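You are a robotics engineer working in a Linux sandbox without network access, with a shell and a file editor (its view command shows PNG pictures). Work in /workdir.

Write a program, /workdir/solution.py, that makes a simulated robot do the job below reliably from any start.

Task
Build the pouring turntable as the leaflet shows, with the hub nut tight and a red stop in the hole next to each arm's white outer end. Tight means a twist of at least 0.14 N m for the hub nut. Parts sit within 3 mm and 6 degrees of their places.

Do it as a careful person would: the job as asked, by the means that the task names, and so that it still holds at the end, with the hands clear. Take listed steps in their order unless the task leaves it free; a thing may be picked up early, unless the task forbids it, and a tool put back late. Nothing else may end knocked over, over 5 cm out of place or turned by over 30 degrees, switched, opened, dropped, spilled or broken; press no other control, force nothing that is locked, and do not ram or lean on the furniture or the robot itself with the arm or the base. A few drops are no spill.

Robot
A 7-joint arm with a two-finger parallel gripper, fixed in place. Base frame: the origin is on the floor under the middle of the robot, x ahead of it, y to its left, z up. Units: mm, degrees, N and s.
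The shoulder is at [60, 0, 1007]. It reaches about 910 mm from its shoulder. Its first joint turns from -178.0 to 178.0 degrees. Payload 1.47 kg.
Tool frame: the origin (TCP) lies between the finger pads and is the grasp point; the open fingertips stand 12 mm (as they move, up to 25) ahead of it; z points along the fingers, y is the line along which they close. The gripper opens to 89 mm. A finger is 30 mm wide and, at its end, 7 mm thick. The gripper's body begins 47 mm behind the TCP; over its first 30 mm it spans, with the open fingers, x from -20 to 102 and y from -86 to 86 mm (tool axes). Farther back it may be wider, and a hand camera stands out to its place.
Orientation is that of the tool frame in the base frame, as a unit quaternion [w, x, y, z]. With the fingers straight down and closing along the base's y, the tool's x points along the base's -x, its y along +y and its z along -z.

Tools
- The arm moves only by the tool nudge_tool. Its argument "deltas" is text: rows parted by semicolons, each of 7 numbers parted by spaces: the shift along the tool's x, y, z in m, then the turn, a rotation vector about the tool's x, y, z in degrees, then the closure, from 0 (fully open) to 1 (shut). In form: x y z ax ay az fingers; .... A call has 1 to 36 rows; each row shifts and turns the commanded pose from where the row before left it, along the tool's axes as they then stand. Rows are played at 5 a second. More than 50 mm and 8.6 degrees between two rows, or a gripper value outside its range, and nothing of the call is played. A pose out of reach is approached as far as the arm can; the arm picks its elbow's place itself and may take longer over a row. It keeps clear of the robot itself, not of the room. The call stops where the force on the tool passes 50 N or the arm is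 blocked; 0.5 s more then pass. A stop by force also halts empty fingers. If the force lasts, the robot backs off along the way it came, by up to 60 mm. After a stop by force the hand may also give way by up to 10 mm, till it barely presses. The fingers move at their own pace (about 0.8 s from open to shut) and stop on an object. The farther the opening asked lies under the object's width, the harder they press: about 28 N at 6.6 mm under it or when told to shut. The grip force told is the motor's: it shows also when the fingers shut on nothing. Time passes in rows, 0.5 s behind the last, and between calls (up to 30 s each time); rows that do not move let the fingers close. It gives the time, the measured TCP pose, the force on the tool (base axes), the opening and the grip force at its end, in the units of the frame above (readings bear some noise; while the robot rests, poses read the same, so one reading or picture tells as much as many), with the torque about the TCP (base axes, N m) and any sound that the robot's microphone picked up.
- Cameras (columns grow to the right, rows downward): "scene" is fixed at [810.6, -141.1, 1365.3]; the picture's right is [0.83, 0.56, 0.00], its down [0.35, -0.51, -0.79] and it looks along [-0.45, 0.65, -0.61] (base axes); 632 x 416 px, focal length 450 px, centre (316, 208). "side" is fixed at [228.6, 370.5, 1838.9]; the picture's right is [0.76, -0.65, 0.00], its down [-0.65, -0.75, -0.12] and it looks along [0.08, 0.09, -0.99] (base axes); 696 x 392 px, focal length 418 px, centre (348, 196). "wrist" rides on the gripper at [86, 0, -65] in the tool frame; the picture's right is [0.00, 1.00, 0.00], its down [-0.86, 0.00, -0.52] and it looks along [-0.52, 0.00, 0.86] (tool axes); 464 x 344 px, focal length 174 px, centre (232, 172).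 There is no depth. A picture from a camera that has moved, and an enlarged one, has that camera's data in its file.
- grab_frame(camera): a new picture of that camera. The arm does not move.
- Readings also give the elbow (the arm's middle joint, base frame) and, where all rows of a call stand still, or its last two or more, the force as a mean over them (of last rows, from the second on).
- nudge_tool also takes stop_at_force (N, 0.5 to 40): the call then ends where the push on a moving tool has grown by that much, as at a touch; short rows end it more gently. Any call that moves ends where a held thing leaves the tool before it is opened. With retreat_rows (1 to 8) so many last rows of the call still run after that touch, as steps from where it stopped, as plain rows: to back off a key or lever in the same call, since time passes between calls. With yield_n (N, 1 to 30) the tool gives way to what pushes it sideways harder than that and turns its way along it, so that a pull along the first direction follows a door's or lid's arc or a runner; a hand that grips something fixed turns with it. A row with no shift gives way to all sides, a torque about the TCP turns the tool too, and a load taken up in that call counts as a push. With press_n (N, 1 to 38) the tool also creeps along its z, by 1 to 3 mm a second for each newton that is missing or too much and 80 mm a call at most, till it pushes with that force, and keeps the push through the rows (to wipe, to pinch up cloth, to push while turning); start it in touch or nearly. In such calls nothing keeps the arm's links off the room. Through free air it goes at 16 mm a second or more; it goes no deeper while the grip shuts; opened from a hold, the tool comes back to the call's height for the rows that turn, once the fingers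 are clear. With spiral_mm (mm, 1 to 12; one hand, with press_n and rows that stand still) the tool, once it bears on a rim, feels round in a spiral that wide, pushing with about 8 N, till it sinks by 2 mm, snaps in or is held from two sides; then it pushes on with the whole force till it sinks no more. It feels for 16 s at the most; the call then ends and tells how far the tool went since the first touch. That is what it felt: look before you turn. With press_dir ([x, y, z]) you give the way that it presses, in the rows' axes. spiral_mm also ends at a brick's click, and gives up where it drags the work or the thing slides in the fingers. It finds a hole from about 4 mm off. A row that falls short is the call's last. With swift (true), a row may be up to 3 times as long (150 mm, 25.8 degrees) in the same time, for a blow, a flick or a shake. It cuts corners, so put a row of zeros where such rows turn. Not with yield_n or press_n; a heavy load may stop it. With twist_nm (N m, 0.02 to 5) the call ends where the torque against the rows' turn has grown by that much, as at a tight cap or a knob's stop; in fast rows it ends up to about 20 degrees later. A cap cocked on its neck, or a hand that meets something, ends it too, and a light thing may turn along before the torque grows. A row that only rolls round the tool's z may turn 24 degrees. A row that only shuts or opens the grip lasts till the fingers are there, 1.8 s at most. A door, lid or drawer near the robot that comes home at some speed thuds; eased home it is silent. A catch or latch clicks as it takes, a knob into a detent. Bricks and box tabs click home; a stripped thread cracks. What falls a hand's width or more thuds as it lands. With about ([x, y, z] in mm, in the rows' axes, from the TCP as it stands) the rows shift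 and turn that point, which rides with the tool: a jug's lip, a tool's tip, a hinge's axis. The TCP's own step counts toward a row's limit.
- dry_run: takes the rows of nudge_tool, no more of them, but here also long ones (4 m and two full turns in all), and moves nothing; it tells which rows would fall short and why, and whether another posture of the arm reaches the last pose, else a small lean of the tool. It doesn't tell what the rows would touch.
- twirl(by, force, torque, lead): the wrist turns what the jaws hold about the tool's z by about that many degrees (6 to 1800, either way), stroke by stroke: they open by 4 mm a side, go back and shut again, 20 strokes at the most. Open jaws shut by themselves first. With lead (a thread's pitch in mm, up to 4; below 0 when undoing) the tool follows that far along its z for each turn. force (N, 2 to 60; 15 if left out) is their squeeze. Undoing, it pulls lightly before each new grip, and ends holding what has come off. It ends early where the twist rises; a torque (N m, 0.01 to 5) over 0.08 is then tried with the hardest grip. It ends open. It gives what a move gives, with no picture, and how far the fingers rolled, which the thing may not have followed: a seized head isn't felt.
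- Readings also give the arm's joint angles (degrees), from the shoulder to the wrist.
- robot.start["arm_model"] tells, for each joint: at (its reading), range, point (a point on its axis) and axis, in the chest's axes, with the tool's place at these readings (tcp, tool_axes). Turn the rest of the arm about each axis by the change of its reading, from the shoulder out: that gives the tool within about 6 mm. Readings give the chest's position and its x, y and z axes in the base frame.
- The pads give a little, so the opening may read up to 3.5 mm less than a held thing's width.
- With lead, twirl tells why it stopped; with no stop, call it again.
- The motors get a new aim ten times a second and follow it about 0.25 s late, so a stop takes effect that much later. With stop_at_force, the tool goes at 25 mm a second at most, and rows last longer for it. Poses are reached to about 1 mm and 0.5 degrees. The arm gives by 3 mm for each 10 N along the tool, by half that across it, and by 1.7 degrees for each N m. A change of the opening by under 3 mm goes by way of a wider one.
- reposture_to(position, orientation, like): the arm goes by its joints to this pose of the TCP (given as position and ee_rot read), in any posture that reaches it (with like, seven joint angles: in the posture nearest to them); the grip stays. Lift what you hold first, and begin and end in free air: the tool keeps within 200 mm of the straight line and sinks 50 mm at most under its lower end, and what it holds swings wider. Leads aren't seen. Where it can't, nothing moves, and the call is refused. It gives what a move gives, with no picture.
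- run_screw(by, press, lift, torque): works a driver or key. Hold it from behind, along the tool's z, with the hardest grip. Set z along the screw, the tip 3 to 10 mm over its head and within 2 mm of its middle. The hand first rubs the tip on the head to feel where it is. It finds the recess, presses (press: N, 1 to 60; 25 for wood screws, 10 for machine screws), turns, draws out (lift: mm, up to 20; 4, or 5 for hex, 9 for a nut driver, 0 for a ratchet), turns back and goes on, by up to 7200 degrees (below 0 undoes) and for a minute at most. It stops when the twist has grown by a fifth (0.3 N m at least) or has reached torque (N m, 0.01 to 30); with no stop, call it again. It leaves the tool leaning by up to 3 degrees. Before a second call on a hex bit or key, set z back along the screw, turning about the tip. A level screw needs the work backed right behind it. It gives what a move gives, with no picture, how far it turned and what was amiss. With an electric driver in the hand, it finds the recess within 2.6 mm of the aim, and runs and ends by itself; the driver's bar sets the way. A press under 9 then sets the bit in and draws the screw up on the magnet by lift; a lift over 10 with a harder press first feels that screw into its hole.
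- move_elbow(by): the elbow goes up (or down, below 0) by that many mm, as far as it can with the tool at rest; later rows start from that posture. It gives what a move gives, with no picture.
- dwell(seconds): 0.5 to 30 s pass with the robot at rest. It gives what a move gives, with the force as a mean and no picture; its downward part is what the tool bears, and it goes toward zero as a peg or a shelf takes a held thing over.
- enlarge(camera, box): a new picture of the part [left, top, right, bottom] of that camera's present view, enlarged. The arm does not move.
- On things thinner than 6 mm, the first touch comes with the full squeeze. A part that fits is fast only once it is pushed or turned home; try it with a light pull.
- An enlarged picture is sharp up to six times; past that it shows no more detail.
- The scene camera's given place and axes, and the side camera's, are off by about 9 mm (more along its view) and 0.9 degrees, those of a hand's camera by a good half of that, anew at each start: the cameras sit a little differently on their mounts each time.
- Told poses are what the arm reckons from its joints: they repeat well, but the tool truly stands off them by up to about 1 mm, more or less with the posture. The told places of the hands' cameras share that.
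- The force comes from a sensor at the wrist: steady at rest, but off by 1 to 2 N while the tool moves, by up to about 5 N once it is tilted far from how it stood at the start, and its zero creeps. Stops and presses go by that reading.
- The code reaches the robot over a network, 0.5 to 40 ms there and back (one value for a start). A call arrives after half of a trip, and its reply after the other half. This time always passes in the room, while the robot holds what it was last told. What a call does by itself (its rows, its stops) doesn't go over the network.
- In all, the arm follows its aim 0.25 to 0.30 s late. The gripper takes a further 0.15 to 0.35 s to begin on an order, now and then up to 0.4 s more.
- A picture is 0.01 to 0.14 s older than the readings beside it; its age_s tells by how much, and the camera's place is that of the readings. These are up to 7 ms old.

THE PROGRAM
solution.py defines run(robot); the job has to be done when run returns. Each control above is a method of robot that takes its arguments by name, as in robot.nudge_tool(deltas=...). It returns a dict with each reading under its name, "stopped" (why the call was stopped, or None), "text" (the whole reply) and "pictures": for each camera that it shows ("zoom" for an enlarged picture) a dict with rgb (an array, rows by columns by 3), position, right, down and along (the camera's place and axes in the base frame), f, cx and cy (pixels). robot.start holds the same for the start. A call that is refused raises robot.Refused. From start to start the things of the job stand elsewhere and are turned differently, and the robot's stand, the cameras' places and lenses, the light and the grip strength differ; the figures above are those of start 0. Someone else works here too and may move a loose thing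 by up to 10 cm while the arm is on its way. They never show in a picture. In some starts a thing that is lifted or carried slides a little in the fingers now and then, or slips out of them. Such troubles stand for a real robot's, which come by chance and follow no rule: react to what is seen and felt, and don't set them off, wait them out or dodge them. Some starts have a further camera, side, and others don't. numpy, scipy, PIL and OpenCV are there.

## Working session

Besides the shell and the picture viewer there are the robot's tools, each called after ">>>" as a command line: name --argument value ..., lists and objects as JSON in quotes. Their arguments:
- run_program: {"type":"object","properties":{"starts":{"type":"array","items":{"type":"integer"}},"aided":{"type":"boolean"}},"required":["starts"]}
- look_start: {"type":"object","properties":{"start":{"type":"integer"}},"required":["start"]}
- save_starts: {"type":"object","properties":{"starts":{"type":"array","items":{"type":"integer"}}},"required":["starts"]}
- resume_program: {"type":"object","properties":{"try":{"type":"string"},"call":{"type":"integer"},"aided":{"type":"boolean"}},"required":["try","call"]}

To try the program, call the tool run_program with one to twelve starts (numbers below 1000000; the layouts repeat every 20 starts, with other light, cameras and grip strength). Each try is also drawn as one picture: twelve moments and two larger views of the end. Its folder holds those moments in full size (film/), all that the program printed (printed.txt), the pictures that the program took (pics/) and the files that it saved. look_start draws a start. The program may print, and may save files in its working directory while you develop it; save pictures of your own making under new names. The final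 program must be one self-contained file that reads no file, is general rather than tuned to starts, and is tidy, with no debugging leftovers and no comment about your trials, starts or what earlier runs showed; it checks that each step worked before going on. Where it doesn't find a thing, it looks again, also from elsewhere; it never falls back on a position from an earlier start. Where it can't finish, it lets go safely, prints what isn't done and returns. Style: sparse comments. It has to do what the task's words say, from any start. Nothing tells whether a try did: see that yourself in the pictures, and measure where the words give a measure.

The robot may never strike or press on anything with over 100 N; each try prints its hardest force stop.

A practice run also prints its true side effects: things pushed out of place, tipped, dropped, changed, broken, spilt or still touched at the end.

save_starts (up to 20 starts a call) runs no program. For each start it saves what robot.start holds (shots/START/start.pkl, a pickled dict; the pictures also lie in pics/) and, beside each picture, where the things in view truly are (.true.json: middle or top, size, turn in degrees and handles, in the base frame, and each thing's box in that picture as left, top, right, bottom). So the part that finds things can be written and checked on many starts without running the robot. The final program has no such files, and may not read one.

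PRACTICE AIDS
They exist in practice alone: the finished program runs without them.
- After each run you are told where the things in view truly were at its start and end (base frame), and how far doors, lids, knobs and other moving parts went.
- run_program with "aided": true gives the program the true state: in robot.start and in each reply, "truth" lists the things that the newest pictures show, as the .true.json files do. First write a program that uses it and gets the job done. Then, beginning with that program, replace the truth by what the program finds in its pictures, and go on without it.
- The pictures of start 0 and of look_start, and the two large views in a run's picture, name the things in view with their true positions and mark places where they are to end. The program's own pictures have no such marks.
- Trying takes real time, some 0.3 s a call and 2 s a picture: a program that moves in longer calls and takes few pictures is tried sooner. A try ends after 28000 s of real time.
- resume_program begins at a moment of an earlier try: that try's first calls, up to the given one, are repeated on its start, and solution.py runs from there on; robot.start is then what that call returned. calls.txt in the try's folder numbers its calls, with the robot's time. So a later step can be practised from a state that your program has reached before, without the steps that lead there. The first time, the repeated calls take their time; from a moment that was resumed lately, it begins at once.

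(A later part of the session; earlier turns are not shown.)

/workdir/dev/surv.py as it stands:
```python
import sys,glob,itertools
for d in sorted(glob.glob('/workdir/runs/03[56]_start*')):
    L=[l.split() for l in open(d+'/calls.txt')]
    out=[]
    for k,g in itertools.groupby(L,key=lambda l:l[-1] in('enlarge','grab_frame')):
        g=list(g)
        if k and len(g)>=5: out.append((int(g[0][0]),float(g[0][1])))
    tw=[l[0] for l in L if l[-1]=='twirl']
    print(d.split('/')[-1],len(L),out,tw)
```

>>> run_program --starts '[2000,2001,2002,2003,2004,2005,2006,2007,2008,2009]'

```text
start 2000: the program ran to its end; ended at 1031 s after 539 calls; force stops 0; side effects: none; picture: runs/044_start2000/film.png
truly, at the start (base frame, mm): ball cage middle [662.0, 341.0, 749.0], turned 61.0 degrees; steel ball middle [580.0, 197.0, 750.0], turned -174.0 degrees; steel ball middle [493.0, 412.0, 750.0], turned 31.0 degrees; steel ball middle [499.0, 282.0, 750.0], turned 57.0 degrees; steel ball middle [411.0, 280.0, 750.0], turned 170.0 degrees; steel ball middle [554.0, 513.0, 750.0], turned -17.0 degrees; steel ball middle [365.0, 342.0, 750.0], turned 60.0 degrees; turntable platter middle [233.0, 778.0, 756.0], turned -45.0 degrees; turntable arm middle [-34.0, 724.0, 748.0], turned 145.0 degrees; canvas stop middle [179.0, 465.0, 747.0], turned -103.0 degrees; turntable arm middle [94.0, 677.0, 748.0], turned 45.0 degrees; canvas stop middle [262.0, 511.0, 758.0], turned 12.0 degrees; turntable arm middle [113.0, 602.0, 748.0], turned -127.0 degrees; canvas stop middle [281.0, 443.0, 760.0], turned -45.0 degrees; turntable arm middle [176.0, 595.0, 748.0], turned 45.0 degrees; canvas stop middle [357.0, 434.0, 749.0], turned 135.0 degrees
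truly, at the end (base frame, mm): ball cage middle [389.0, 558.0, 769.0], turned 98.0 degrees; steel ball middle [452.0, 533.0, 770.0], turned 150.0 degrees; steel ball middle [399.0, 491.0, 770.0], turned 84.0 degrees; steel ball middle [326.0, 584.0, 770.0], turned 168.0 degrees; steel ball middle [335.0, 516.0, 770.0], turned -138.0 degrees; steel ball middle [379.0, 626.0, 770.0], turned -109.0 degrees; steel ball middle [443.0, 600.0, 770.0], turned 40.0 degrees; turntable platter middle [389.0, 558.0, 795.0], turned 27.0 degrees; turntable arm middle [427.0, 484.0, 795.0], turned -63.0 degrees; canvas stop middle [499.0, 615.0, 807.0], turned -30.0 degrees; turntable arm middle [351.0, 631.0, 795.0], turned 117.0 degrees; canvas stop middle [333.0, 667.0, 807.0], turned -29.0 degrees; turntable arm middle [316.0, 520.0, 795.0], turned -152.0 degrees; canvas stop middle [281.0, 501.0, 807.0], turned -13.0 degrees; turntable arm middle [463.0, 596.0, 795.0], turned 27.0 degrees; canvas stop middle [445.0, 448.0, 807.0], turned -17.0 degrees

start 2001: the program ran to its end; ended at 774 s after 414 calls; force stops 0; side effects: none; picture: runs/044_start2001/film.png
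truly, at the start (base frame, mm): ball cage middle [735.0, 276.0, 749.0], turned 9.0 degrees; steel ball middle [542.0, 209.0, 750.0], turned -173.0 degrees; steel ball middle [416.0, 359.0, 750.0], turned -77.0 degrees; steel ball middle [539.0, 363.0, 750.0], turned 123.0 degrees; steel ball middle [522.0, 140.0, 739.0], turned 102.0 degrees; steel ball middle [594.0, 385.0, 750.0], turned 74.0 degrees; steel ball middle [619.0, 419.0, 750.0], turned -24.0 degrees; turntable platter middle [334.0, 735.0, 756.0], turned -132.0 degrees; turntable arm middle [82.0, 683.0, 748.0], turned 43.0 degrees; canvas stop middle [228.0, 422.0, 747.0], turned -54.0 degrees; turntable arm middle [243.0, 646.0, 748.0], turned -50.0 degrees; canvas stop middle [276.0, 368.0, 747.0], turned 47.0 degrees; turntable arm middle [206.0, 565.0, 748.0], turned 45.0 degrees; canvas stop middle [354.0, 342.0, 758.0], turned 130.0 degrees; turntable arm middle [247.0, 524.0, 748.0], turned 45.0 degrees; canvas stop middle [349.0, 302.0, 747.0], turned -15.0 degrees
truly, at the end (base frame, mm): ball cage middle [460.0, 487.0, 769.0], turned 6.0 degrees; steel ball middle [499.0, 432.0, 770.0], turned -152.0 degrees; steel ball middle [432.0, 425.0, 770.0], turned -73.0 degrees; steel ball middle [420.0, 542.0, 770.0], turned 145.0 degrees; steel ball middle [488.0, 549.0, 770.0], turned 113.0 degrees; steel ball middle [528.0, 495.0, 770.0], turned 85.0 degrees; steel ball middle [392.0, 480.0, 770.0], turned -2.0 degrees; turntable platter middle [459.0, 487.0, 795.0], turned -178.0 degrees; turntable arm middle [456.0, 570.0, 795.0], turned 93.0 degrees; canvas stop middle [583.0, 491.0, 807.0], turned -23.0 degrees; turntable arm middle [377.0, 483.0, 795.0], turned -177.0 degrees;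 canvas stop middle [454.0, 610.0, 807.0], turned 128.0 degrees; turntable arm middle [542.0, 490.0, 795.0], turned 1.0 degrees; canvas stop middle [337.0, 482.0, 807.0], turned 71.0 degrees; turntable arm middle [463.0, 404.0, 795.0], turned -88.0 degrees; canvas stop middle [464.0, 364.0, 807.0], turned -20.0 degrees

start 2002: the program ran to its end; ended at 776 s after 397 calls; force stops 0; side effects: none; picture: runs/044_start2002/film.png
truly, at the start (base frame, mm): ball cage middle [508.0, 313.0, 749.0], turned -46.0 degrees; steel ball middle [413.0, 107.0, 739.0], turned -41.0 degrees; steel ball middle [432.0, 397.0, 750.0], turned 81.0 degrees; steel ball middle [251.0, 374.0, 750.0], turned -136.0 degrees; steel ball middle [414.0, 227.0, 750.0], turned 153.0 degrees; steel ball middle [277.0, 246.0, 739.0], turned -149.0 degrees; steel ball middle [459.0, 197.0, 750.0], turned 17.0 degrees; turntable platter middle [139.0, 743.0, 756.0], turned -49.0 degrees; turntable arm middle [-86.0, 639.0, 748.0], turned 114.0 degrees; canvas stop middle [163.0, 511.0, 758.0], turned -9.0 degrees; turntable arm middle [16.0, 590.0, 748.0], turned -148.0 degrees; canvas stop middle [141.0, 378.0, 747.0], turned -131.0 degrees; turntable arm middle [64.0, 565.0, 748.0], turned 45.0 degrees; canvas stop middle [185.0, 366.0, 758.0], turned 79.0 degrees; turntable arm middle [105.0, 524.0, 748.0], turned 45.0 degrees; canvas stop middle [193.0, 326.0, 747.0], turned 131.0 degrees
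truly, at the end (base frame, mm): ball cage middle [318.0, 488.0, 769.0], turned -25.0 degrees; steel ball middle [373.0, 528.0, 770.0], turned -31.0 degrees; steel ball middle [311.0, 557.0, 770.0], turned 101.0 degrees; steel ball middle [256.0, 517.0, 770.0], turned -115.0 degrees; steel ball middle [262.0, 449.0, 770.0], turned -176.0 degrees; steel ball middle [380.0, 460.0, 770.0], turned -139.0 degrees; steel ball middle [325.0, 420.0, 770.0], turned 48.0 degrees; turntable platter middle [318.0, 488.0, 795.0], turned 0.0 degrees; turntable arm middle [319.0, 406.0, 795.0], turned -90.0 degrees; canvas stop middle [442.0, 488.0, 807.0], turned -72.0 degrees; turntable arm middle [401.0, 489.0, 795.0], turned 0.0 degrees; canvas stop middle [317.0, 612.0, 807.0], turned -58.0 degrees; turntable arm middle [318.0, 572.0, 795.0], turned 91.0 degrees; canvas stop middle [196.0, 488.0, 807.0], turned 147.0 degrees; turntable arm middle [235.0, 488.0, 795.0], turned -180.0 degrees; canvas stop middle [319.0, 366.0, 807.0], turned 128.0 degrees

start 2003: the program ran to its end; ended at 873 s after 461 calls; force stops 0; side effects: none; picture: runs/044_start2003/film.png
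truly, at the start (base frame, mm): ball cage middle [636.0, 412.0, 749.0], turned 167.0 degrees; steel ball middle [563.0, 551.0, 750.0], turned 50.0 degrees; steel ball middle [648.0, 214.0, 750.0], turned -129.0 degrees; steel ball middle [568.0, 262.0, 750.0], turned -156.0 degrees; steel ball middle [283.0, 485.0, 750.0], turned 111.0 degrees; steel ball middle [595.0, 187.0, 750.0], turned -107.0 degrees; steel ball middle [560.0, 133.0, 750.0], turned -22.0 degrees; turntable platter middle [269.0, 743.0, 756.0], turned -45.0 degrees; turntable arm middle [59.0, 692.0, 748.0], turned -2.0 degrees; canvas stop middle [298.0, 580.0, 758.0], turned 140.0 degrees; turntable arm middle [129.0, 641.0, 748.0], turned 45.0 degrees; canvas stop middle [242.0, 451.0, 758.0], turned 80.0 degrees; turntable arm middle [170.0, 600.0, 748.0], turned 45.0 degrees; canvas stop middle [316.0, 408.0, 760.0], turned -45.0 degrees; turntable arm middle [211.0, 559.0, 748.0], turned 45.0 degrees; canvas stop middle [370.0, 406.0, 758.0], turned 160.0 degrees
truly, at the end (base frame, mm): ball cage middle [424.0, 524.0, 769.0], turned -175.0 degrees; steel ball middle [357.0, 517.0, 770.0], turned 88.0 degrees; steel ball middle [491.0, 531.0, 770.0], turned -99.0 degrees; steel ball middle [464.0, 468.0, 770.0], turned -135.0 degrees; steel ball middle [452.0, 585.0, 770.0], turned 101.0 degrees; steel ball middle [396.0, 462.0, 770.0], turned -66.0 degrees; steel ball middle [385.0, 580.0, 770.0], turned 28.0 degrees; turntable platter middle [425.0, 524.0, 795.0], turned -90.0 degrees; turntable arm middle [425.0, 440.0, 795.0], turned -90.0 degrees; canvas stop middle [424.0, 647.0, 807.0], turned 125.0 degrees; turntable arm middle [507.0, 524.0, 795.0], turned 0.0 degrees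; canvas stop middle [302.0, 523.0, 807.0], turned 99.0 degrees; turntable arm middle [425.0, 607.0, 795.0], turned 90.0 degrees; canvas stop middle [425.0, 400.0, 807.0], turned -59.0 degrees; turntable arm middle [342.0, 523.0, 795.0], turned -179.0 degrees; canvas stop middle [547.0, 524.0, 807.0], turned -140.0 degrees

start 2004: the program ran to its end; ended at 779 s after 402 calls; force stops 0; side effects: none; picture: runs/044_start2004/film.png
truly, at the start (base frame, mm): ball cage middle [575.0, 350.0, 749.0], turned -144.0 degrees; steel ball middle [627.0, 153.0, 750.0], turned -120.0 degrees; steel ball middle [518.0, 545.0, 750.0], turned 35.0 degrees; steel ball middle [433.0, 143.0, 739.0], turned -112.0 degrees; steel ball middle [491.0, 129.0, 750.0], turned -137.0 degrees; steel ball middle [356.0, 295.0, 750.0], turned -160.0 degrees; steel ball middle [470.0, 156.0, 750.0], turned 141.0 degrees; turntable platter middle [189.0, 766.0, 756.0], turned 142.0 degrees; turntable arm middle [36.0, 682.0, 748.0], turned 137.0 degrees; canvas stop middle [203.0, 416.0, 758.0], turned -24.0 degrees; turntable arm middle [94.0, 606.0, 748.0], turned 45.0 degrees; canvas stop middle [240.0, 379.0, 758.0], turned 37.0 degrees; turntable arm middle [135.0, 565.0, 748.0], turned 45.0 degrees; canvas stop middle [259.0, 329.0, 747.0], turned -161.0 degrees; turntable arm middle [176.0, 524.0, 748.0], turned 45.0 degrees; canvas stop middle [314.0, 361.0, 758.0], turned 3.0 degrees
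truly, at the end (base frame, mm): ball cage middle [389.0, 488.0, 769.0], turned -125.0 degrees; steel ball middle [321.0, 494.0, 770.0], turned -69.0 degrees; steel ball middle [456.0, 483.0, 770.0], turned -95.0 degrees; steel ball middle [351.0, 433.0, 770.0], turned -92.0 degrees; steel ball middle [418.0, 427.0, 770.0], turned -96.0 degrees; steel ball middle [360.0, 549.0, 770.0], turned -140.0 degrees; steel ball middle [427.0, 544.0, 770.0], turned -148.0 degrees; turntable platter middle [389.0, 488.0, 795.0], turned -179.0 degrees; turntable arm middle [390.0, 405.0, 795.0], turned -91.0 degrees; canvas stop middle [512.0, 490.0, 807.0], turned -27.0 degrees; turntable arm middle [387.0, 571.0, 795.0], turned 91.0 degrees; canvas stop middle [265.0, 486.0, 807.0], turned 59.0 degrees; turntable arm middle [306.0, 487.0, 795.0], turned -179.0 degrees; canvas stop middle [389.0, 364.0, 807.0], turned -157.0 degrees; turntable arm middle [472.0, 489.0, 795.0], turned 0.0 degrees; canvas stop middle [386.0, 611.0, 807.0], turned -62.0 degrees

start 2005: the program ran to its end; ended at 789 s after 387 calls; force stops 0; side effects: none; picture: runs/044_start2005/film.png
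truly, at the start (base frame, mm): ball cage middle [644.0, 373.0, 749.0], turned 34.0 degrees; steel ball middle [568.0, 268.0, 750.0], turned 85.0 degrees; steel ball middle [298.0, 383.0, 750.0], turned -131.0 degrees; steel ball middle [532.0, 554.0, 750.0], turned -45.0 degrees; steel ball middle [380.0, 269.0, 739.0], turned 84.0 degrees; steel ball middle [237.0, 547.0, 750.0], turned -132.0 degrees; steel ball middle [563.0, 391.0, 750.0], turned -124.0 degrees; turntable platter middle [213.0, 819.0, 756.0], turned -36.0 degrees; turntable arm middle [-21.0, 740.0, 748.0], turned 33.0 degrees; canvas stop middle [213.0, 617.0, 758.0], turned -43.0 degrees; turntable arm middle [59.0, 712.0, 748.0], turned 45.0 degrees; canvas stop middle [170.0, 511.0, 758.0], turned 163.0 degrees; turntable arm middle [82.0, 652.0, 748.0], turned -154.0 degrees; canvas stop middle [254.0, 509.0, 758.0], turned -114.0 degrees; turntable arm middle [141.0, 630.0, 748.0], turned 45.0 degrees; canvas stop middle [243.0, 412.0, 747.0], turned -17.0 degrees
truly, at the end (base frame, mm): ball cage middle [353.0, 594.0, 769.0], turned 85.0 degrees; steel ball middle [415.0, 624.0, 770.0], turned 127.0 degrees; steel ball middle [358.0, 661.0, 770.0], turned -121.0 degrees; steel ball middle [297.0, 633.0, 770.0], turned -24.0 degrees; steel ball middle [292.0, 565.0, 770.0], turned 104.0 degrees; steel ball middle [409.0, 556.0, 770.0], turned -111.0 degrees; steel ball middle [348.0, 526.0, 770.0], turned -96.0 degrees; turntable platter middle [353.0, 594.0, 795.0], turned 1.0 degrees; turntable arm middle [352.0, 677.0, 795.0], turned 91.0 degrees; canvas stop middle [355.0, 472.0, 807.0], turned -175.0 degrees; turntable arm middle [436.0, 595.0, 795.0], turned 0.0 degrees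; canvas stop middle [476.0, 595.0, 807.0], turned -156.0 degrees; turntable arm middle [270.0, 594.0, 795.0], turned -180.0 degrees; canvas stop middle [351.0, 718.0, 807.0], turned -166.0 degrees; turntable arm middle [354.0, 512.0, 795.0], turned -90.0 degrees; canvas stop middle [230.0, 593.0, 807.0], turned 14.0 degrees

start 2006: the program ran to its end; ended at 885 s after 448 calls; force stops 0; side effects: none; picture: runs/044_start2006/film.png
truly, at the start (base frame, mm): ball cage middle [713.0, 427.0, 749.0], turned -69.0 degrees; steel ball middle [691.0, 273.0, 750.0], turned -101.0 degrees; steel ball middle [428.0, 426.0, 750.0], turned 149.0 degrees; steel ball middle [681.0, 162.0, 750.0], turned -111.0 degrees; steel ball middle [400.0, 320.0, 739.0], turned -4.0 degrees; steel ball middle [738.0, 243.0, 750.0], turned -89.0 degrees; steel ball middle [502.0, 289.0, 750.0], turned -136.0 degrees; turntable platter middle [328.0, 765.0, 756.0], turned -46.0 degrees; turntable arm middle [159.0, 682.0, 748.0], turned 45.0 degrees; canvas stop middle [267.0, 461.0, 747.0], turned -12.0 degrees; turntable arm middle [200.0, 641.0, 748.0], turned 45.0 degrees; canvas stop middle [365.0, 419.0, 758.0], turned -114.0 degrees; turntable arm middle [241.0, 600.0, 748.0], turned 45.0 degrees; canvas stop middle [343.0, 375.0, 747.0], turned -33.0 degrees; turntable arm middle [282.0, 559.0, 748.0], turned 45.0 degrees; canvas stop middle [426.0, 369.0, 760.0], turned -45.0 degrees
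truly, at the end (base frame, mm): ball cage middle [495.0, 522.0, 769.0], turned 45.0 degrees; steel ball middle [542.0, 570.0, 770.0], turned -58.0 degrees; steel ball middle [428.0, 539.0, 770.0], turned 159.0 degrees; steel ball middle [561.0, 505.0, 770.0], turned -61.0 degrees; steel ball middle [476.0, 587.0, 770.0], turned 17.0 degrees; steel ball middle [447.0, 473.0, 770.0], turned -48.0 degrees; turntable platter middle [494.0, 521.0, 795.0], turned 1.0 degrees; turntable arm middle [494.0, 604.0, 795.0], turned 91.0 degrees; canvas stop middle [618.0, 523.0, 807.0], turned 56.0 degrees; turntable arm middle [411.0, 520.0, 795.0], turned -179.0 degrees; canvas stop middle [495.0, 397.0, 807.0], turned 156.0 degrees; turntable arm middle [495.0, 438.0, 795.0], turned -90.0 degrees; canvas stop middle [493.0, 644.0, 807.0], turned 47.0 degrees; turntable arm middle [578.0, 522.0, 795.0], turned 1.0 degrees; canvas stop middle [371.0, 520.0, 807.0], turned 8.0 degrees; hub nut middle [494.0, 522.0, 820.0], turned -43.0 degrees

start 2007: the program ran to its end; ended at 836 s after 435 calls; force stops 0; side effects: none; picture: runs/044_start2007/film.png
truly, at the start (base frame, mm): ball cage middle [699.0, 240.0, 749.0], turned -155.0 degrees; steel ball middle [378.0, 330.0, 750.0], turned 69.0 degrees; steel ball middle [467.0, 260.0, 750.0], turned 43.0 degrees; steel ball middle [463.0, 311.0, 750.0], turned -66.0 degrees; steel ball middle [537.0, 180.0, 750.0], turned 49.0 degrees; steel ball middle [563.0, 369.0, 750.0], turned 9.0 degrees; steel ball middle [512.0, 150.0, 750.0], turned -11.0 degrees; turntable platter middle [245.0, 726.0, 756.0], turned 28.0 degrees; turntable arm middle [7.0, 574.0, 737.0], turned -44.0 degrees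; canvas stop middle [266.0, 426.0, 758.0], turned -154.0 degrees; turntable arm middle [129.0, 571.0, 748.0], turned 45.0 degrees; canvas stop middle [319.0, 384.0, 758.0], turned -28.0 degrees; turntable arm middle [170.0, 530.0, 748.0], turned 45.0 degrees; canvas stop middle [316.0, 337.0, 760.0], turned -45.0 degrees; turntable arm middle [211.0, 489.0, 748.0], turned 45.0 degrees; canvas stop middle [360.0, 261.0, 758.0], turned 22.0 degrees
truly, at the end (base frame, mm): ball cage middle [425.0, 452.0, 769.0], turned -125.0 degrees; steel ball middle [454.0, 390.0, 770.0], turned 70.0 degrees; steel ball middle [357.0, 457.0, 770.0], turned 64.0 degrees; steel ball middle [492.0, 446.0, 770.0], turned -55.0 degrees; steel ball middle [386.0, 396.0, 770.0], turned 79.0 degrees; steel ball middle [396.0, 514.0, 770.0], turned 30.0 degrees; steel ball middle [463.0, 508.0, 770.0], turned 30.0 degrees; turntable platter middle [424.0, 452.0, 795.0], turned -89.0 degrees; turntable arm middle [426.0, 369.0, 795.0], turned -89.0 degrees; canvas stop middle [548.0, 455.0, 807.0], turned -111.0 degrees; turntable arm middle [423.0, 534.0, 795.0], turned 91.0 degrees; canvas stop middle [422.0, 575.0, 807.0], turned -19.0 degrees; turntable arm middle [508.0, 454.0, 795.0], turned 1.0 degrees; canvas stop middle [426.0, 329.0, 807.0], turned -64.0 degrees; turntable arm middle [341.0, 450.0, 795.0], turned -179.0 degrees; canvas stop middle [301.0, 449.0, 807.0], turned -15.0 degrees

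start 2008: the program ran to its end; ended at 833 s after 433 calls; force stops 0; side effects: none; picture: runs/044_start2008/film.png
truly, at the start (base frame, mm): ball cage middle [795.0, 342.0, 749.0], turned -34.0 degrees; steel ball middle [522.0, 316.0, 750.0], turned -159.0 degrees; steel ball middle [604.0, 109.0, 739.0], turned 176.0 degrees; steel ball middle [699.0, 163.0, 750.0], turned 9.0 degrees; steel ball middle [583.0, 381.0, 750.0], turned -61.0 degrees; steel ball middle [696.0, 229.0, 750.0], turned 103.0 degrees; steel ball middle [708.0, 419.0, 750.0], turned 138.0 degrees; turntable platter middle [339.0, 743.0, 756.0], turned -45.0 degrees; turntable arm middle [104.0, 722.0, 748.0], turned 19.0 degrees; canvas stop middle [355.0, 554.0, 758.0], turned 137.0 degrees; turntable arm middle [200.0, 641.0, 748.0], turned 45.0 degrees; canvas stop middle [341.0, 501.0, 758.0], turned 60.0 degrees; turntable arm middle [241.0, 600.0, 748.0], turned 45.0 degrees; canvas stop middle [367.0, 375.0, 747.0], turned -62.0 degrees; turntable arm middle [282.0, 559.0, 748.0], turned 45.0 degrees; canvas stop middle [426.0, 369.0, 760.0], turned -45.0 degrees
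truly, at the end (base frame, mm): ball cage middle [496.0, 523.0, 769.0], turned -54.0 degrees; steel ball middle [522.0, 585.0, 770.0], turned -168.0 degrees; steel ball middle [536.0, 467.0, 770.0], turned -162.0 degrees; steel ball middle [428.0, 516.0, 770.0], turned 50.0 degrees; steel ball middle [468.0, 460.0, 770.0], turned -50.0 degrees; steel ball middle [563.0, 531.0, 770.0], turned 155.0 degrees; steel ball middle [455.0, 577.0, 770.0], turned 167.0 degrees; turntable platter middle [495.0, 523.0, 795.0], turned 3.0 degrees; turntable arm middle [578.0, 527.0, 795.0], turned 3.0 degrees; canvas stop middle [489.0, 645.0, 807.0], turned -109.0 degrees; turntable arm middle [491.0, 605.0, 795.0], turned 93.0 degrees; canvas stop middle [619.0, 529.0, 807.0], turned 106.0 degrees; turntable arm middle [499.0, 440.0, 795.0], turned -88.0 degrees; canvas stop middle [500.0, 399.0, 807.0], turned -73.0 degrees; turntable arm middle [413.0, 518.0, 795.0], turned -176.0 degrees; canvas stop middle [372.0, 515.0, 807.0], turned -56.0 degrees

start 2009: the program ran to its end; ended at 876 s after 449 calls; force stops 0; side effects: none; picture: runs/044_start2009/film.png
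truly, at the start (base frame, mm): ball cage middle [605.0, 272.0, 749.0], turned -45.0 degrees; steel ball middle [533.0, 93.0, 750.0], turned -21.0 degrees; steel ball middle [281.0, 235.0, 739.0], turned -14.0 degrees; steel ball middle [440.0, 267.0, 750.0], turned 108.0 degrees; steel ball middle [559.0, 156.0, 750.0], turned 6.0 degrees; steel ball middle [389.0, 132.0, 739.0], turned -15.0 degrees; steel ball middle [560.0, 431.0, 750.0], turned 166.0 degrees; turntable platter middle [233.0, 636.0, 756.0], turned -45.0 degrees; turntable arm middle [20.0, 604.0, 748.0], turned 77.0 degrees; canvas stop middle [278.0, 516.0, 758.0], turned 142.0 degrees; turntable arm middle [94.0, 535.0, 748.0], turned 45.0 degrees; canvas stop middle [247.0, 385.0, 758.0], turned 28.0 degrees; turntable arm middle [110.0, 470.0, 748.0], turned -129.0 degrees; canvas stop middle [297.0, 337.0, 749.0], turned -97.0 degrees; turntable arm middle [176.0, 453.0, 748.0], turned 45.0 degrees; canvas stop middle [337.0, 293.0, 758.0], turned 120.0 degrees
truly, at the end (base frame, mm): ball cage middle [389.0, 418.0, 769.0], turned -15.0 degrees; steel ball middle [324.0, 436.0, 770.0], turned 17.0 degrees; steel ball middle [437.0, 465.0, 770.0], turned -7.0 degrees; steel ball middle [406.0, 352.0, 770.0], turned 115.0 degrees; steel ball middle [341.0, 371.0, 770.0], turned 44.0 degrees; steel ball middle [372.0, 483.0, 770.0], turned -7.0 degrees; steel ball middle [455.0, 399.0, 770.0], turned -56.0 degrees; turntable platter middle [389.0, 418.0, 795.0], turned -92.0 degrees; turntable arm middle [306.0, 420.0, 795.0], turned 179.0 degrees; canvas stop middle [392.0, 541.0, 807.0], turned 133.0 degrees; turntable arm middle [472.0, 415.0, 795.0], turned -2.0 degrees; canvas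 stop middle [512.0, 414.0, 807.0], turned -21.0 degrees; turntable arm middle [391.0, 501.0, 795.0], turned 89.0 degrees; canvas stop middle [385.0, 296.0, 807.0], turned 73.0 degrees; turntable arm middle [386.0, 335.0, 795.0], turned -92.0 degrees; canvas stop middle [265.0, 421.0, 807.0], turned 162.0 degrees
```

>>> run_program --starts '[2010,2011,2012,2013,2014,2015,2016,2017,2018,2019]'

```text
start 2010: the program ran to its end; ended at 826 s after 419 calls; force stops 0; side effects: none; picture: runs/045_start2010/film.png
truly, at the start (base frame, mm): ball cage middle [641.0, 284.0, 749.0], turned -138.0 degrees; steel ball middle [461.0, 257.0, 750.0], turned -1.0 degrees; steel ball middle [509.0, 539.0, 750.0], turned 123.0 degrees; steel ball middle [514.0, 76.0, 739.0], turned -124.0 degrees; steel ball middle [330.0, 250.0, 739.0], turned -178.0 degrees; steel ball middle [541.0, 114.0, 750.0], turned 6.0 degrees; steel ball middle [433.0, 324.0, 750.0], turned 160.0 degrees; turntable platter middle [205.0, 800.0, 756.0], turned 138.0 degrees; turntable arm middle [13.0, 700.0, 748.0], turned -99.0 degrees; canvas stop middle [257.0, 518.0, 758.0], turned -135.0 degrees; turntable arm middle [94.0, 606.0, 748.0], turned 45.0 degrees; canvas stop middle [223.0, 388.0, 758.0], turned 94.0 degrees; turntable arm middle [135.0, 565.0, 748.0], turned 45.0 degrees; canvas stop middle [295.0, 388.0, 758.0], turned -161.0 degrees; turntable arm middle [176.0, 524.0, 748.0], turned 45.0 degrees; canvas stop middle [332.0, 376.0, 758.0], turned -25.0 degrees
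truly, at the end (base frame, mm): ball cage middle [389.0, 487.0, 769.0], turned -104.0 degrees; steel ball middle [438.0, 441.0, 770.0], turned 21.0 degrees; steel ball middle [339.0, 534.0, 770.0], turned 30.0 degrees; steel ball middle [404.0, 553.0, 770.0], turned -112.0 degrees; steel ball middle [454.0, 507.0, 770.0], turned -164.0 degrees; steel ball middle [323.0, 468.0, 770.0], turned 48.0 degrees; steel ball middle [373.0, 422.0, 770.0], turned 176.0 degrees; turntable platter middle [389.0, 487.0, 795.0], turned -178.0 degrees; turntable arm middle [385.0, 571.0, 795.0], turned 93.0 degrees; canvas stop middle [512.0, 492.0, 807.0], turned 174.0 degrees; turntable arm middle [392.0, 404.0, 795.0], turned -88.0 degrees; canvas stop middle [266.0, 482.0, 807.0], turned 115.0 degrees; turntable arm middle [472.0, 491.0, 795.0], turned 2.0 degrees; canvas stop middle [392.0, 365.0, 807.0], turned 162.0 degrees; turntable arm middle [306.0, 484.0, 795.0], turned -178.0 degrees; canvas stop middle [383.0, 611.0, 807.0], turned -46.0 degrees

start 2011: the program ran to its end; ended at 805 s after 413 calls; force stops 0; side effects: none; picture: runs/045_start2011/film.png
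truly, at the start (base frame, mm): ball cage middle [566.0, 356.0, 749.0], turned 62.0 degrees; steel ball middle [399.0, 186.0, 750.0], turned -178.0 degrees; steel ball middle [488.0, 120.0, 750.0], turned -167.0 degrees; steel ball middle [271.0, 252.0, 739.0], turned 50.0 degrees; steel ball middle [503.0, 228.0, 750.0], turned -132.0 degrees; steel ball middle [472.0, 467.0, 750.0], turned 36.0 degrees; steel ball middle [521.0, 187.0, 750.0], turned 91.0 degrees; turntable platter middle [168.0, 740.0, 756.0], turned 139.0 degrees; turntable arm middle [-84.0, 647.0, 748.0], turned 111.0 degrees; canvas stop middle [57.0, 451.0, 747.0], turned -22.0 degrees; turntable arm middle [23.0, 606.0, 748.0], turned 45.0 degrees; canvas stop middle [156.0, 510.0, 749.0], turned -58.0 degrees; turntable arm middle [64.0, 565.0, 748.0], turned 45.0 degrees; canvas stop middle [211.0, 419.0, 758.0], turned -152.0 degrees; turntable arm middle [105.0, 524.0, 748.0], turned 45.0 degrees; canvas stop middle [187.0, 314.0, 747.0], turned 4.0 degrees
truly, at the end (base frame, mm): ball cage middle [318.0, 488.0, 769.0], turned 103.0 degrees; steel ball middle [253.0, 508.0, 770.0], turned -138.0 degrees; steel ball middle [383.0, 468.0, 770.0], turned -148.0 degrees; steel ball middle [369.0, 535.0, 770.0], turned 60.0 degrees; steel ball middle [333.0, 422.0, 770.0], turned -101.0 degrees; steel ball middle [304.0, 555.0, 770.0], turned 10.0 degrees; steel ball middle [268.0, 442.0, 770.0], turned 130.0 degrees; turntable platter middle [318.0, 489.0, 795.0], turned 79.0 degrees; turntable arm middle [334.0, 570.0, 795.0], turned 79.0 degrees; canvas stop middle [197.0, 512.0, 807.0], turned 12.0 degrees; turntable arm middle [302.0, 407.0, 795.0], turned -102.0 degrees; canvas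 stop middle [294.0, 369.0, 807.0], turned 27.0 degrees; turntable arm middle [399.0, 472.0, 795.0], turned -11.0 degrees; canvas stop middle [342.0, 609.0, 807.0], turned -82.0 degrees; turntable arm middle [236.0, 505.0, 795.0], turned 169.0 degrees; canvas stop middle [439.0, 464.0, 807.0], turned -21.0 degrees

start 2012: the program ran to its end; ended at 732 s after 382 calls; force stops 0; side effects: none; picture: runs/045_start2012/film.png
truly, at the start (base frame, mm): ball cage middle [655.0, 368.0, 749.0], turned 21.0 degrees; steel ball middle [457.0, 249.0, 750.0], turned -157.0 degrees; steel ball middle [524.0, 168.0, 750.0], turned 154.0 degrees; steel ball middle [506.0, 321.0, 750.0], turned 122.0 degrees; steel ball middle [246.0, 342.0, 739.0], turned -30.0 degrees; steel ball middle [388.0, 381.0, 750.0], turned -141.0 degrees; steel ball middle [582.0, 223.0, 750.0], turned -10.0 degrees; turntable platter middle [198.0, 743.0, 756.0], turned -45.0 degrees; turntable arm middle [-32.0, 684.0, 748.0], turned 166.0 degrees; canvas stop middle [137.0, 437.0, 747.0], turned 78.0 degrees; turntable arm middle [59.0, 641.0, 748.0], turned 45.0 degrees; canvas stop middle [187.0, 387.0, 747.0], turned -120.0 degrees; turntable arm middle [100.0, 600.0, 748.0], turned 45.0 degrees; canvas stop middle [257.0, 380.0, 754.0], turned -131.0 degrees; turntable arm middle [135.0, 520.0, 748.0], turned 44.0 degrees; canvas stop middle [314.0, 364.0, 758.0], turned 54.0 degrees
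truly, at the end (base frame, mm): ball cage middle [354.0, 523.0, 769.0], turned 85.0 degrees; steel ball middle [348.0, 456.0, 770.0], turned -136.0 degrees; steel ball middle [298.0, 562.0, 770.0], turned -155.0 degrees; steel ball middle [292.0, 494.0, 770.0], turned 152.0 degrees; steel ball middle [415.0, 551.0, 770.0], turned -27.0 degrees; steel ball middle [360.0, 590.0, 770.0], turned -122.0 degrees; steel ball middle [409.0, 485.0, 770.0], turned 20.0 degrees; turntable platter middle [353.0, 523.0, 795.0], turned 0.0 degrees; turntable arm middle [354.0, 440.0, 795.0], turned -90.0 degrees; canvas stop middle [230.0, 522.0, 807.0], turned 94.0 degrees; turntable arm middle [353.0, 606.0, 795.0], turned 91.0 degrees; canvas stop middle [352.0, 646.0, 807.0], turned -12.0 degrees; turntable arm middle [436.0, 524.0, 795.0], turned 0.0 degrees; canvas stop middle [354.0, 400.0, 807.0], turned -49.0 degrees; turntable arm middle [270.0, 523.0, 795.0], turned -179.0 degrees; canvas stop middle [477.0, 524.0, 807.0], turned 119.0 degrees

start 2013: the program ran to its end; ended at 815 s after 411 calls; force stops 0; side effects: none; picture: runs/045_start2013/film.png
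truly, at the start (base frame, mm): ball cage middle [617.0, 369.0, 749.0], turned -5.0 degrees; steel ball middle [393.0, 198.0, 739.0], turned -137.0 degrees; steel ball middle [548.0, 209.0, 750.0], turned -47.0 degrees; steel ball middle [570.0, 95.0, 750.0], turned 92.0 degrees; steel ball middle [538.0, 134.0, 750.0], turned 69.0 degrees; steel ball middle [648.0, 209.0, 750.0], turned -157.0 degrees; steel ball middle [426.0, 297.0, 750.0], turned 126.0 degrees; turntable platter middle [233.0, 707.0, 756.0], turned -45.0 degrees; turntable arm middle [-23.0, 684.0, 748.0], turned 39.0 degrees; canvas stop middle [277.0, 570.0, 758.0], turned -51.0 degrees; turntable arm middle [83.0, 596.0, 748.0], turned -137.0 degrees; canvas stop middle [242.0, 412.0, 760.0], turned -45.0 degrees; turntable arm middle [135.0, 565.0, 748.0], turned 45.0 degrees; canvas stop middle [286.0, 409.0, 758.0], turned 59.0 degrees; turntable arm middle [176.0, 524.0, 748.0], turned 45.0 degrees; canvas stop middle [292.0, 322.0, 758.0], turned -41.0 degrees
truly, at the end (base frame, mm): ball cage middle [389.0, 488.0, 769.0], turned 35.0 degrees; turntable platter middle [389.0, 488.0, 795.0], turned 0.0 degrees; turntable arm middle [390.0, 405.0, 795.0], turned -90.0 degrees; canvas stop middle [389.0, 612.0, 807.0], turned -52.0 degrees; turntable arm middle [389.0, 571.0, 795.0], turned 90.0 degrees; canvas stop middle [266.0, 487.0, 807.0], turned -78.0 degrees; turntable arm middle [306.0, 488.0, 795.0], turned -180.0 degrees; canvas stop middle [513.0, 489.0, 807.0], turned 82.0 degrees; turntable arm middle [472.0, 489.0, 795.0], turned 0.0 degrees; canvas stop middle [390.0, 365.0, 807.0], turned -34.0 degrees; hub nut middle [389.0, 488.0, 820.0], turned -59.0 degrees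; turntable base middle [389.0, 488.0, 781.0], turned -45.0 degrees; turntable parts board middle [375.0, 474.0, 742.0], turned -45.0 degrees; turntable leaflet middle [598.0, 760.0, 863.0], turned -49.0 degrees

start 2014: the program ran to its end; ended at 870 s after 449 calls; force stops 0; side effects: none; picture: runs/045_start2014/film.png
truly, at the start (base frame, mm): ball cage middle [748.0, 378.0, 749.0], turned 130.0 degrees; steel ball middle [341.0, 640.0, 750.0], turned 155.0 degrees; steel ball middle [633.0, 474.0, 750.0], turned 67.0 degrees; steel ball middle [626.0, 165.0, 750.0], turned 121.0 degrees; steel ball middle [529.0, 222.0, 750.0], turned 118.0 degrees; steel ball middle [671.0, 287.0, 750.0], turned 43.0 degrees; steel ball middle [653.0, 228.0, 750.0], turned 72.0 degrees; turntable platter middle [304.0, 778.0, 756.0], turned -45.0 degrees; turntable arm middle [67.0, 726.0, 748.0], turned -37.0 degrees; canvas stop middle [314.0, 535.0, 758.0], turned 109.0 degrees; turntable arm middle [165.0, 677.0, 748.0], turned 45.0 degrees; canvas stop middle [312.0, 482.0, 760.0], turned -45.0 degrees; turntable arm middle [206.0, 636.0, 748.0], turned 45.0 degrees; canvas stop middle [298.0, 417.0, 747.0], turned 174.0 degrees; turntable arm middle [247.0, 595.0, 748.0], turned 45.0 degrees; canvas stop middle [386.0, 447.0, 758.0], turned -91.0 degrees
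truly, at the end (base frame, mm): ball cage middle [460.0, 558.0, 769.0], turned 175.0 degrees; steel ball middle [421.0, 503.0, 770.0], turned 145.0 degrees; steel ball middle [489.0, 498.0, 770.0], turned 78.0 degrees; steel ball middle [392.0, 564.0, 770.0], turned 161.0 degrees; steel ball middle [498.0, 614.0, 770.0], turned 147.0 degrees; steel ball middle [527.0, 553.0, 770.0], turned 76.0 degrees; steel ball middle [431.0, 620.0, 770.0], turned 102.0 degrees; turntable platter middle [459.0, 559.0, 795.0], turned -1.0 degrees; turntable arm middle [458.0, 476.0, 795.0], turned -90.0 degrees; canvas stop middle [583.0, 557.0, 807.0], turned 123.0 degrees; turntable arm middle [460.0, 642.0, 795.0], turned 89.0 degrees; canvas stop middle [459.0, 437.0, 807.0], turned -56.0 degrees; turntable arm middle [542.0, 558.0, 795.0], turned -1.0 degrees; canvas stop middle [337.0, 562.0, 807.0], turned -175.0 degrees; turntable arm middle [377.0, 560.0, 795.0], turned 179.0 degrees; canvas stop middle [461.0, 682.0, 807.0], turned -34.0 degrees

start 2015: the program ran to its end; ended at 826 s after 402 calls; force stops 0; side effects: none; picture: runs/045_start2015/film.png
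truly, at the start (base frame, mm): ball cage middle [712.0, 313.0, 749.0], turned 119.0 degrees; steel ball middle [558.0, 93.0, 739.0], turned 141.0 degrees; steel ball middle [634.0, 225.0, 750.0], turned -142.0 degrees; steel ball middle [639.0, 485.0, 750.0], turned -64.0 degrees; steel ball middle [530.0, 359.0, 750.0], turned 109.0 degrees; steel ball middle [547.0, 167.0, 750.0], turned -168.0 degrees; steel ball middle [499.0, 158.0, 739.0], turned -4.0 degrees; turntable platter middle [254.0, 757.0, 756.0], turned -41.0 degrees; turntable arm middle [55.0, 716.0, 747.0], turned -51.0 degrees; canvas stop middle [237.0, 419.0, 747.0], turned -160.0 degrees; turntable arm middle [119.0, 599.0, 748.0], turned 27.0 degrees; canvas stop middle [318.0, 465.0, 758.0], turned 77.0 degrees; turntable arm middle [206.0, 565.0, 748.0], turned 45.0 degrees; canvas stop middle [372.0, 397.0, 758.0], turned -94.0 degrees; turntable arm middle [210.0, 506.0, 748.0], turned 45.0 degrees; canvas stop middle [364.0, 346.0, 754.0], turned -1.0 degrees
truly, at the end (base frame, mm): ball cage middle [459.0, 488.0, 769.0], turned 122.0 degrees; steel ball middle [390.0, 486.0, 770.0], turned 147.0 degrees; steel ball middle [527.0, 491.0, 770.0], turned -122.0 degrees; steel ball middle [427.0, 428.0, 770.0], turned -43.0 degrees; steel ball middle [424.0, 546.0, 770.0], turned 125.0 degrees; steel ball middle [495.0, 430.0, 770.0], turned -141.0 degrees; steel ball middle [491.0, 548.0, 770.0], turned 5.0 degrees; turntable platter middle [460.0, 488.0, 795.0], turned -2.0 degrees; turntable arm middle [377.0, 490.0, 795.0], turned 179.0 degrees; canvas stop middle [337.0, 491.0, 807.0], turned -144.0 degrees; turntable arm middle [543.0, 486.0, 795.0], turned -2.0 degrees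; canvas stop middle [583.0, 485.0, 807.0], turned 152.0 degrees; turntable arm middle [462.0, 571.0, 795.0], turned 88.0 degrees; canvas stop middle [463.0, 611.0, 807.0], turned 168.0 degrees; turntable arm middle [457.0, 405.0, 795.0], turned -92.0 degrees; canvas stop middle [456.0, 365.0, 807.0], turned 82.0 degrees

start 2016: the program ran to its end; ended at 773 s after 401 calls; force stops 0; side effects: none; picture: runs/045_start2016/film.png
truly, at the start (base frame, mm): ball cage middle [589.0, 312.0, 749.0], turned 144.0 degrees; steel ball middle [396.0, 248.0, 750.0], turned 54.0 degrees; steel ball middle [284.0, 238.0, 739.0], turned 114.0 degrees; steel ball middle [406.0, 406.0, 750.0], turned 114.0 degrees; steel ball middle [469.0, 241.0, 750.0], turned 75.0 degrees; steel ball middle [436.0, 101.0, 750.0], turned -78.0 degrees; steel ball middle [365.0, 366.0, 750.0], turned -16.0 degrees; turntable platter middle [162.0, 707.0, 756.0], turned -45.0 degrees; turntable arm middle [-87.0, 677.0, 748.0], turned -114.0 degrees; canvas stop middle [192.0, 544.0, 758.0], turned 68.0 degrees; turntable arm middle [23.0, 606.0, 748.0], turned 45.0 degrees; canvas stop middle [124.0, 391.0, 747.0], turned 151.0 degrees; turntable arm middle [64.0, 565.0, 748.0], turned 45.0 degrees; canvas stop middle [223.0, 347.0, 758.0], turned -163.0 degrees; turntable arm middle [105.0, 524.0, 748.0], turned 45.0 degrees; canvas stop middle [291.0, 347.0, 758.0], turned -60.0 degrees
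truly, at the end (base frame, mm): ball cage middle [318.0, 488.0, 769.0], turned 165.0 degrees; steel ball middle [384.0, 470.0, 770.0], turned 74.0 degrees; steel ball middle [336.0, 422.0, 770.0], turned 124.0 degrees; steel ball middle [270.0, 439.0, 770.0], turned 64.0 degrees; steel ball middle [366.0, 535.0, 770.0], turned 104.0 degrees; steel ball middle [301.0, 553.0, 770.0], turned -28.0 degrees; steel ball middle [253.0, 506.0, 770.0], turned -6.0 degrees; turntable platter middle [318.0, 487.0, 795.0], turned 0.0 degrees; turntable arm middle [401.0, 488.0, 795.0], turned 1.0 degrees; canvas stop middle [194.0, 487.0, 807.0], turned 69.0 degrees; turntable arm middle [317.0, 570.0, 795.0], turned 91.0 degrees; canvas stop middle [317.0, 611.0, 807.0], turned 167.0 degrees; turntable arm middle [234.0, 487.0, 795.0], turned -180.0 degrees; canvas stop middle [318.0, 364.0, 807.0], turned 110.0 degrees; turntable arm middle [318.0, 405.0, 795.0], turned -90.0 degrees; canvas stop middle [441.0, 490.0, 807.0], turned -168.0 degrees

start 2017: the program ran to its end; ended at 758 s after 393 calls; force stops 0; side effects: none; picture: runs/045_start2017/film.png
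truly, at the start (base frame, mm): ball cage middle [691.0, 312.0, 749.0], turned -80.0 degrees; steel ball middle [510.0, 141.0, 750.0], turned -2.0 degrees; steel ball middle [479.0, 104.0, 739.0], turned -98.0 degrees; steel ball middle [547.0, 521.0, 750.0], turned 75.0 degrees; steel ball middle [453.0, 217.0, 750.0], turned 85.0 degrees; steel ball middle [612.0, 153.0, 750.0], turned -62.0 degrees; steel ball middle [497.0, 394.0, 750.0], turned -122.0 degrees; turntable platter middle [200.0, 747.0, 756.0], turned -44.0 degrees; turntable arm middle [53.0, 647.0, 748.0], turned 45.0 degrees; canvas stop middle [191.0, 475.0, 758.0], turned -118.0 degrees; turntable arm middle [94.0, 606.0, 748.0], turned 45.0 degrees; canvas stop middle [264.0, 444.0, 758.0], turned 28.0 degrees; turntable arm middle [135.0, 565.0, 748.0], turned 45.0 degrees; canvas stop middle [324.0, 377.0, 758.0], turned 126.0 degrees; turntable arm middle [176.0, 524.0, 748.0], turned 45.0 degrees; canvas stop middle [315.0, 265.0, 747.0], turned 150.0 degrees
truly, at the end (base frame, mm): ball cage middle [388.0, 488.0, 769.0], turned -55.0 degrees; steel ball middle [320.0, 482.0, 770.0], turned 48.0 degrees; steel ball middle [418.0, 550.0, 770.0], turned -88.0 degrees; steel ball middle [350.0, 544.0, 770.0], turned -45.0 degrees; steel ball middle [359.0, 426.0, 770.0], turned 74.0 degrees; steel ball middle [428.0, 432.0, 770.0], turned -31.0 degrees; steel ball middle [456.0, 494.0, 770.0], turned -111.0 degrees; turntable platter middle [389.0, 488.0, 795.0], turned 1.0 degrees; turntable arm middle [388.0, 571.0, 795.0], turned 90.0 degrees; canvas stop middle [389.0, 365.0, 807.0], turned 167.0 degrees; turntable arm middle [389.0, 405.0, 795.0], turned -91.0 degrees; canvas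 stop middle [512.0, 489.0, 807.0], turned 13.0 degrees; turntable arm middle [306.0, 487.0, 795.0], turned -179.0 degrees; canvas stop middle [389.0, 611.0, 807.0], turned 137.0 degrees; turntable arm middle [472.0, 489.0, 795.0], turned 0.0 degrees; canvas stop middle [266.0, 487.0, 807.0], turned -151.0 degrees

start 2018: the program ran to its end; ended at 808 s after 413 calls; force stops 0; side effects: none; picture: runs/045_start2018/film.png
truly, at the start (base frame, mm): ball cage middle [584.0, 327.0, 749.0], turned -87.0 degrees; steel ball middle [363.0, 186.0, 750.0], turned -36.0 degrees; steel ball middle [363.0, 250.0, 750.0], turned -12.0 degrees; steel ball middle [411.0, 199.0, 750.0], turned 41.0 degrees; steel ball middle [310.0, 326.0, 750.0], turned 93.0 degrees; steel ball middle [399.0, 101.0, 739.0], turned 110.0 degrees; steel ball middle [568.0, 113.0, 750.0], turned 28.0 degrees; turntable platter middle [266.0, 665.0, 756.0], turned 44.0 degrees; turntable arm middle [30.0, 722.0, 748.0], turned 79.0 degrees; canvas stop middle [186.0, 439.0, 758.0], turned -156.0 degrees; turntable arm middle [59.0, 571.0, 748.0], turned 45.0 degrees; canvas stop middle [194.0, 332.0, 747.0], turned -107.0 degrees; turntable arm middle [100.0, 530.0, 748.0], turned 45.0 degrees; canvas stop middle [286.0, 366.0, 749.0], turned 136.0 degrees; turntable arm middle [141.0, 489.0, 748.0], turned 45.0 degrees; canvas stop middle [284.0, 298.0, 760.0], turned -45.0 degrees
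truly, at the end (base frame, mm): ball cage middle [354.0, 452.0, 769.0], turned -65.0 degrees; steel ball middle [314.0, 395.0, 770.0], turned 8.0 degrees; steel ball middle [383.0, 391.0, 770.0], turned 70.0 degrees; steel ball middle [286.0, 457.0, 770.0], turned 102.0 degrees; steel ball middle [422.0, 446.0, 770.0], turned 151.0 degrees; steel ball middle [325.0, 513.0, 770.0], turned 78.0 degrees; turntable platter middle [353.0, 452.0, 795.0], turned 0.0 degrees; turntable arm middle [437.0, 452.0, 795.0], turned 1.0 degrees; canvas stop middle [351.0, 329.0, 807.0], turned -151.0 degrees; turntable arm middle [354.0, 535.0, 795.0], turned 89.0 degrees; canvas stop middle [355.0, 575.0, 807.0], turned -75.0 degrees; turntable arm middle [353.0, 369.0, 795.0], turned -91.0 degrees; canvas stop middle [230.0, 452.0, 807.0], turned 106.0 degrees; turntable arm middle [271.0, 453.0, 795.0], turned -180.0 degrees; canvas stop middle [477.0, 453.0, 807.0], turned -57.0 degrees; hub nut middle [353.0, 452.0, 820.0], turned -131.0 degrees

start 2019: the program ran to its end; ended at 758 s after 389 calls; force stops 0; side effects: none; picture: runs/045_start2019/film.png
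truly, at the start (base frame, mm): ball cage middle [660.0, 308.0, 749.0], turned -31.0 degrees; steel ball middle [518.0, 204.0, 750.0], turned -58.0 degrees; steel ball middle [559.0, 144.0, 750.0], turned -127.0 degrees; steel ball middle [451.0, 379.0, 750.0], turned 70.0 degrees; steel ball middle [462.0, 82.0, 750.0], turned -41.0 degrees; steel ball middle [368.0, 153.0, 739.0], turned -43.0 degrees; steel ball middle [366.0, 224.0, 750.0], turned -166.0 degrees; turntable platter middle [202.0, 707.0, 756.0], turned 39.0 degrees; turntable arm middle [-52.0, 655.0, 748.0], turned 49.0 degrees; canvas stop middle [231.0, 517.0, 758.0], turned -107.0 degrees; turntable arm middle [8.0, 548.0, 748.0], turned -178.0 degrees; canvas stop middle [223.0, 404.0, 758.0], turned 0.0 degrees; turntable arm middle [100.0, 530.0, 748.0], turned 45.0 degrees; canvas stop middle [184.0, 321.0, 747.0], turned -46.0 degrees; turntable arm middle [141.0, 489.0, 748.0], turned 45.0 degrees; canvas stop middle [255.0, 288.0, 758.0], turned -37.0 degrees
truly, at the end (base frame, mm): ball cage middle [353.0, 452.0, 769.0], turned 105.0 degrees; steel ball middle [401.0, 500.0, 770.0], turned -27.0 degrees; steel ball middle [371.0, 385.0, 770.0], turned -87.0 degrees; steel ball middle [287.0, 469.0, 770.0], turned 144.0 degrees; steel ball middle [336.0, 517.0, 770.0], turned 9.0 degrees; steel ball middle [419.0, 435.0, 770.0], turned -34.0 degrees; steel ball middle [305.0, 403.0, 770.0], turned -146.0 degrees; turntable platter middle [354.0, 452.0, 795.0], turned 0.0 degrees; turntable arm middle [355.0, 535.0, 795.0], turned 90.0 degrees; canvas stop middle [353.0, 330.0, 807.0], turned -151.0 degrees; turntable arm middle [353.0, 370.0, 795.0], turned -91.0 degrees; canvas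 stop middle [477.0, 453.0, 807.0], turned -41.0 degrees; turntable arm middle [437.0, 452.0, 795.0], turned 0.0 degrees; canvas stop middle [231.0, 451.0, 807.0], turned -76.0 degrees; turntable arm middle [271.0, 452.0, 795.0], turned -179.0 degrees; canvas stop middle [355.0, 576.0, 807.0], turned -8.0 degrees
```

```bash
cd /workdir; sed -i 's/03\[56\]_start/04[45]_start/' dev/surv.py; python dev/surv.py; cat runs/04[45]_start*/printed.txt | wc -c; grep -c reposture runs/04[45]_start*/calls.txt | grep -v ":0"
```

```text
044_start2000 539 [(15, 24.3), (293, 615.2), (324, 663.3), (477, 930.0)] ['205', '206', '207']
044_start2001 414 [(16, 25.6)] ['228', '229', '230']
044_start2002 397 [(15, 24.8)] ['219', '220', '221']
044_start2003 461 [(16, 25.5), (221, 344.2)] ['276', '277', '278']
044_start2004 402 [(16, 25.0)] ['215', '216', '217']
044_start2005 387 [(16, 25.1)] ['209', '210', '211']
044_start2006 448 [(17, 27.0)] ['264', '265', '266']
044_start2007 435 [(18, 28.1)] ['230', '231', '232']
044_start2008 433 [(16, 26.9), (275, 595.0)] ['205', '206', '207']
044_start2009 449 [(15, 25.2), (227, 363.6)] ['262', '263', '264']
045_start2010 419 [(16, 25.2), (233, 537.4)] ['208', '209', '210']
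045_start2011 413 [(16, 24.4)] ['205', '206', '207']
045_start2012 382 [(16, 24.3), (354, 691.8)] ['196', '197', '198']
045_start2013 411 [(16, 24.4)] ['236', '237', '238']
045_start2014 449 [(16, 26.0), (292, 629.5)] ['229', '230', '231']
045_start2015 402 [(15, 24.1)] ['220', '221', '222']
045_start2016 401 [(16, 24.6)] ['214', '215', '216']
045_start2017 393 [(15, 23.3)] ['205', '206', '207']
045_start2018 413 [(15, 24.1), (383, 768.3)] ['230', '231', '232']
045_start2019 389 [(14, 23.3), (358, 720.9)] ['201', '202', '203']
0
```

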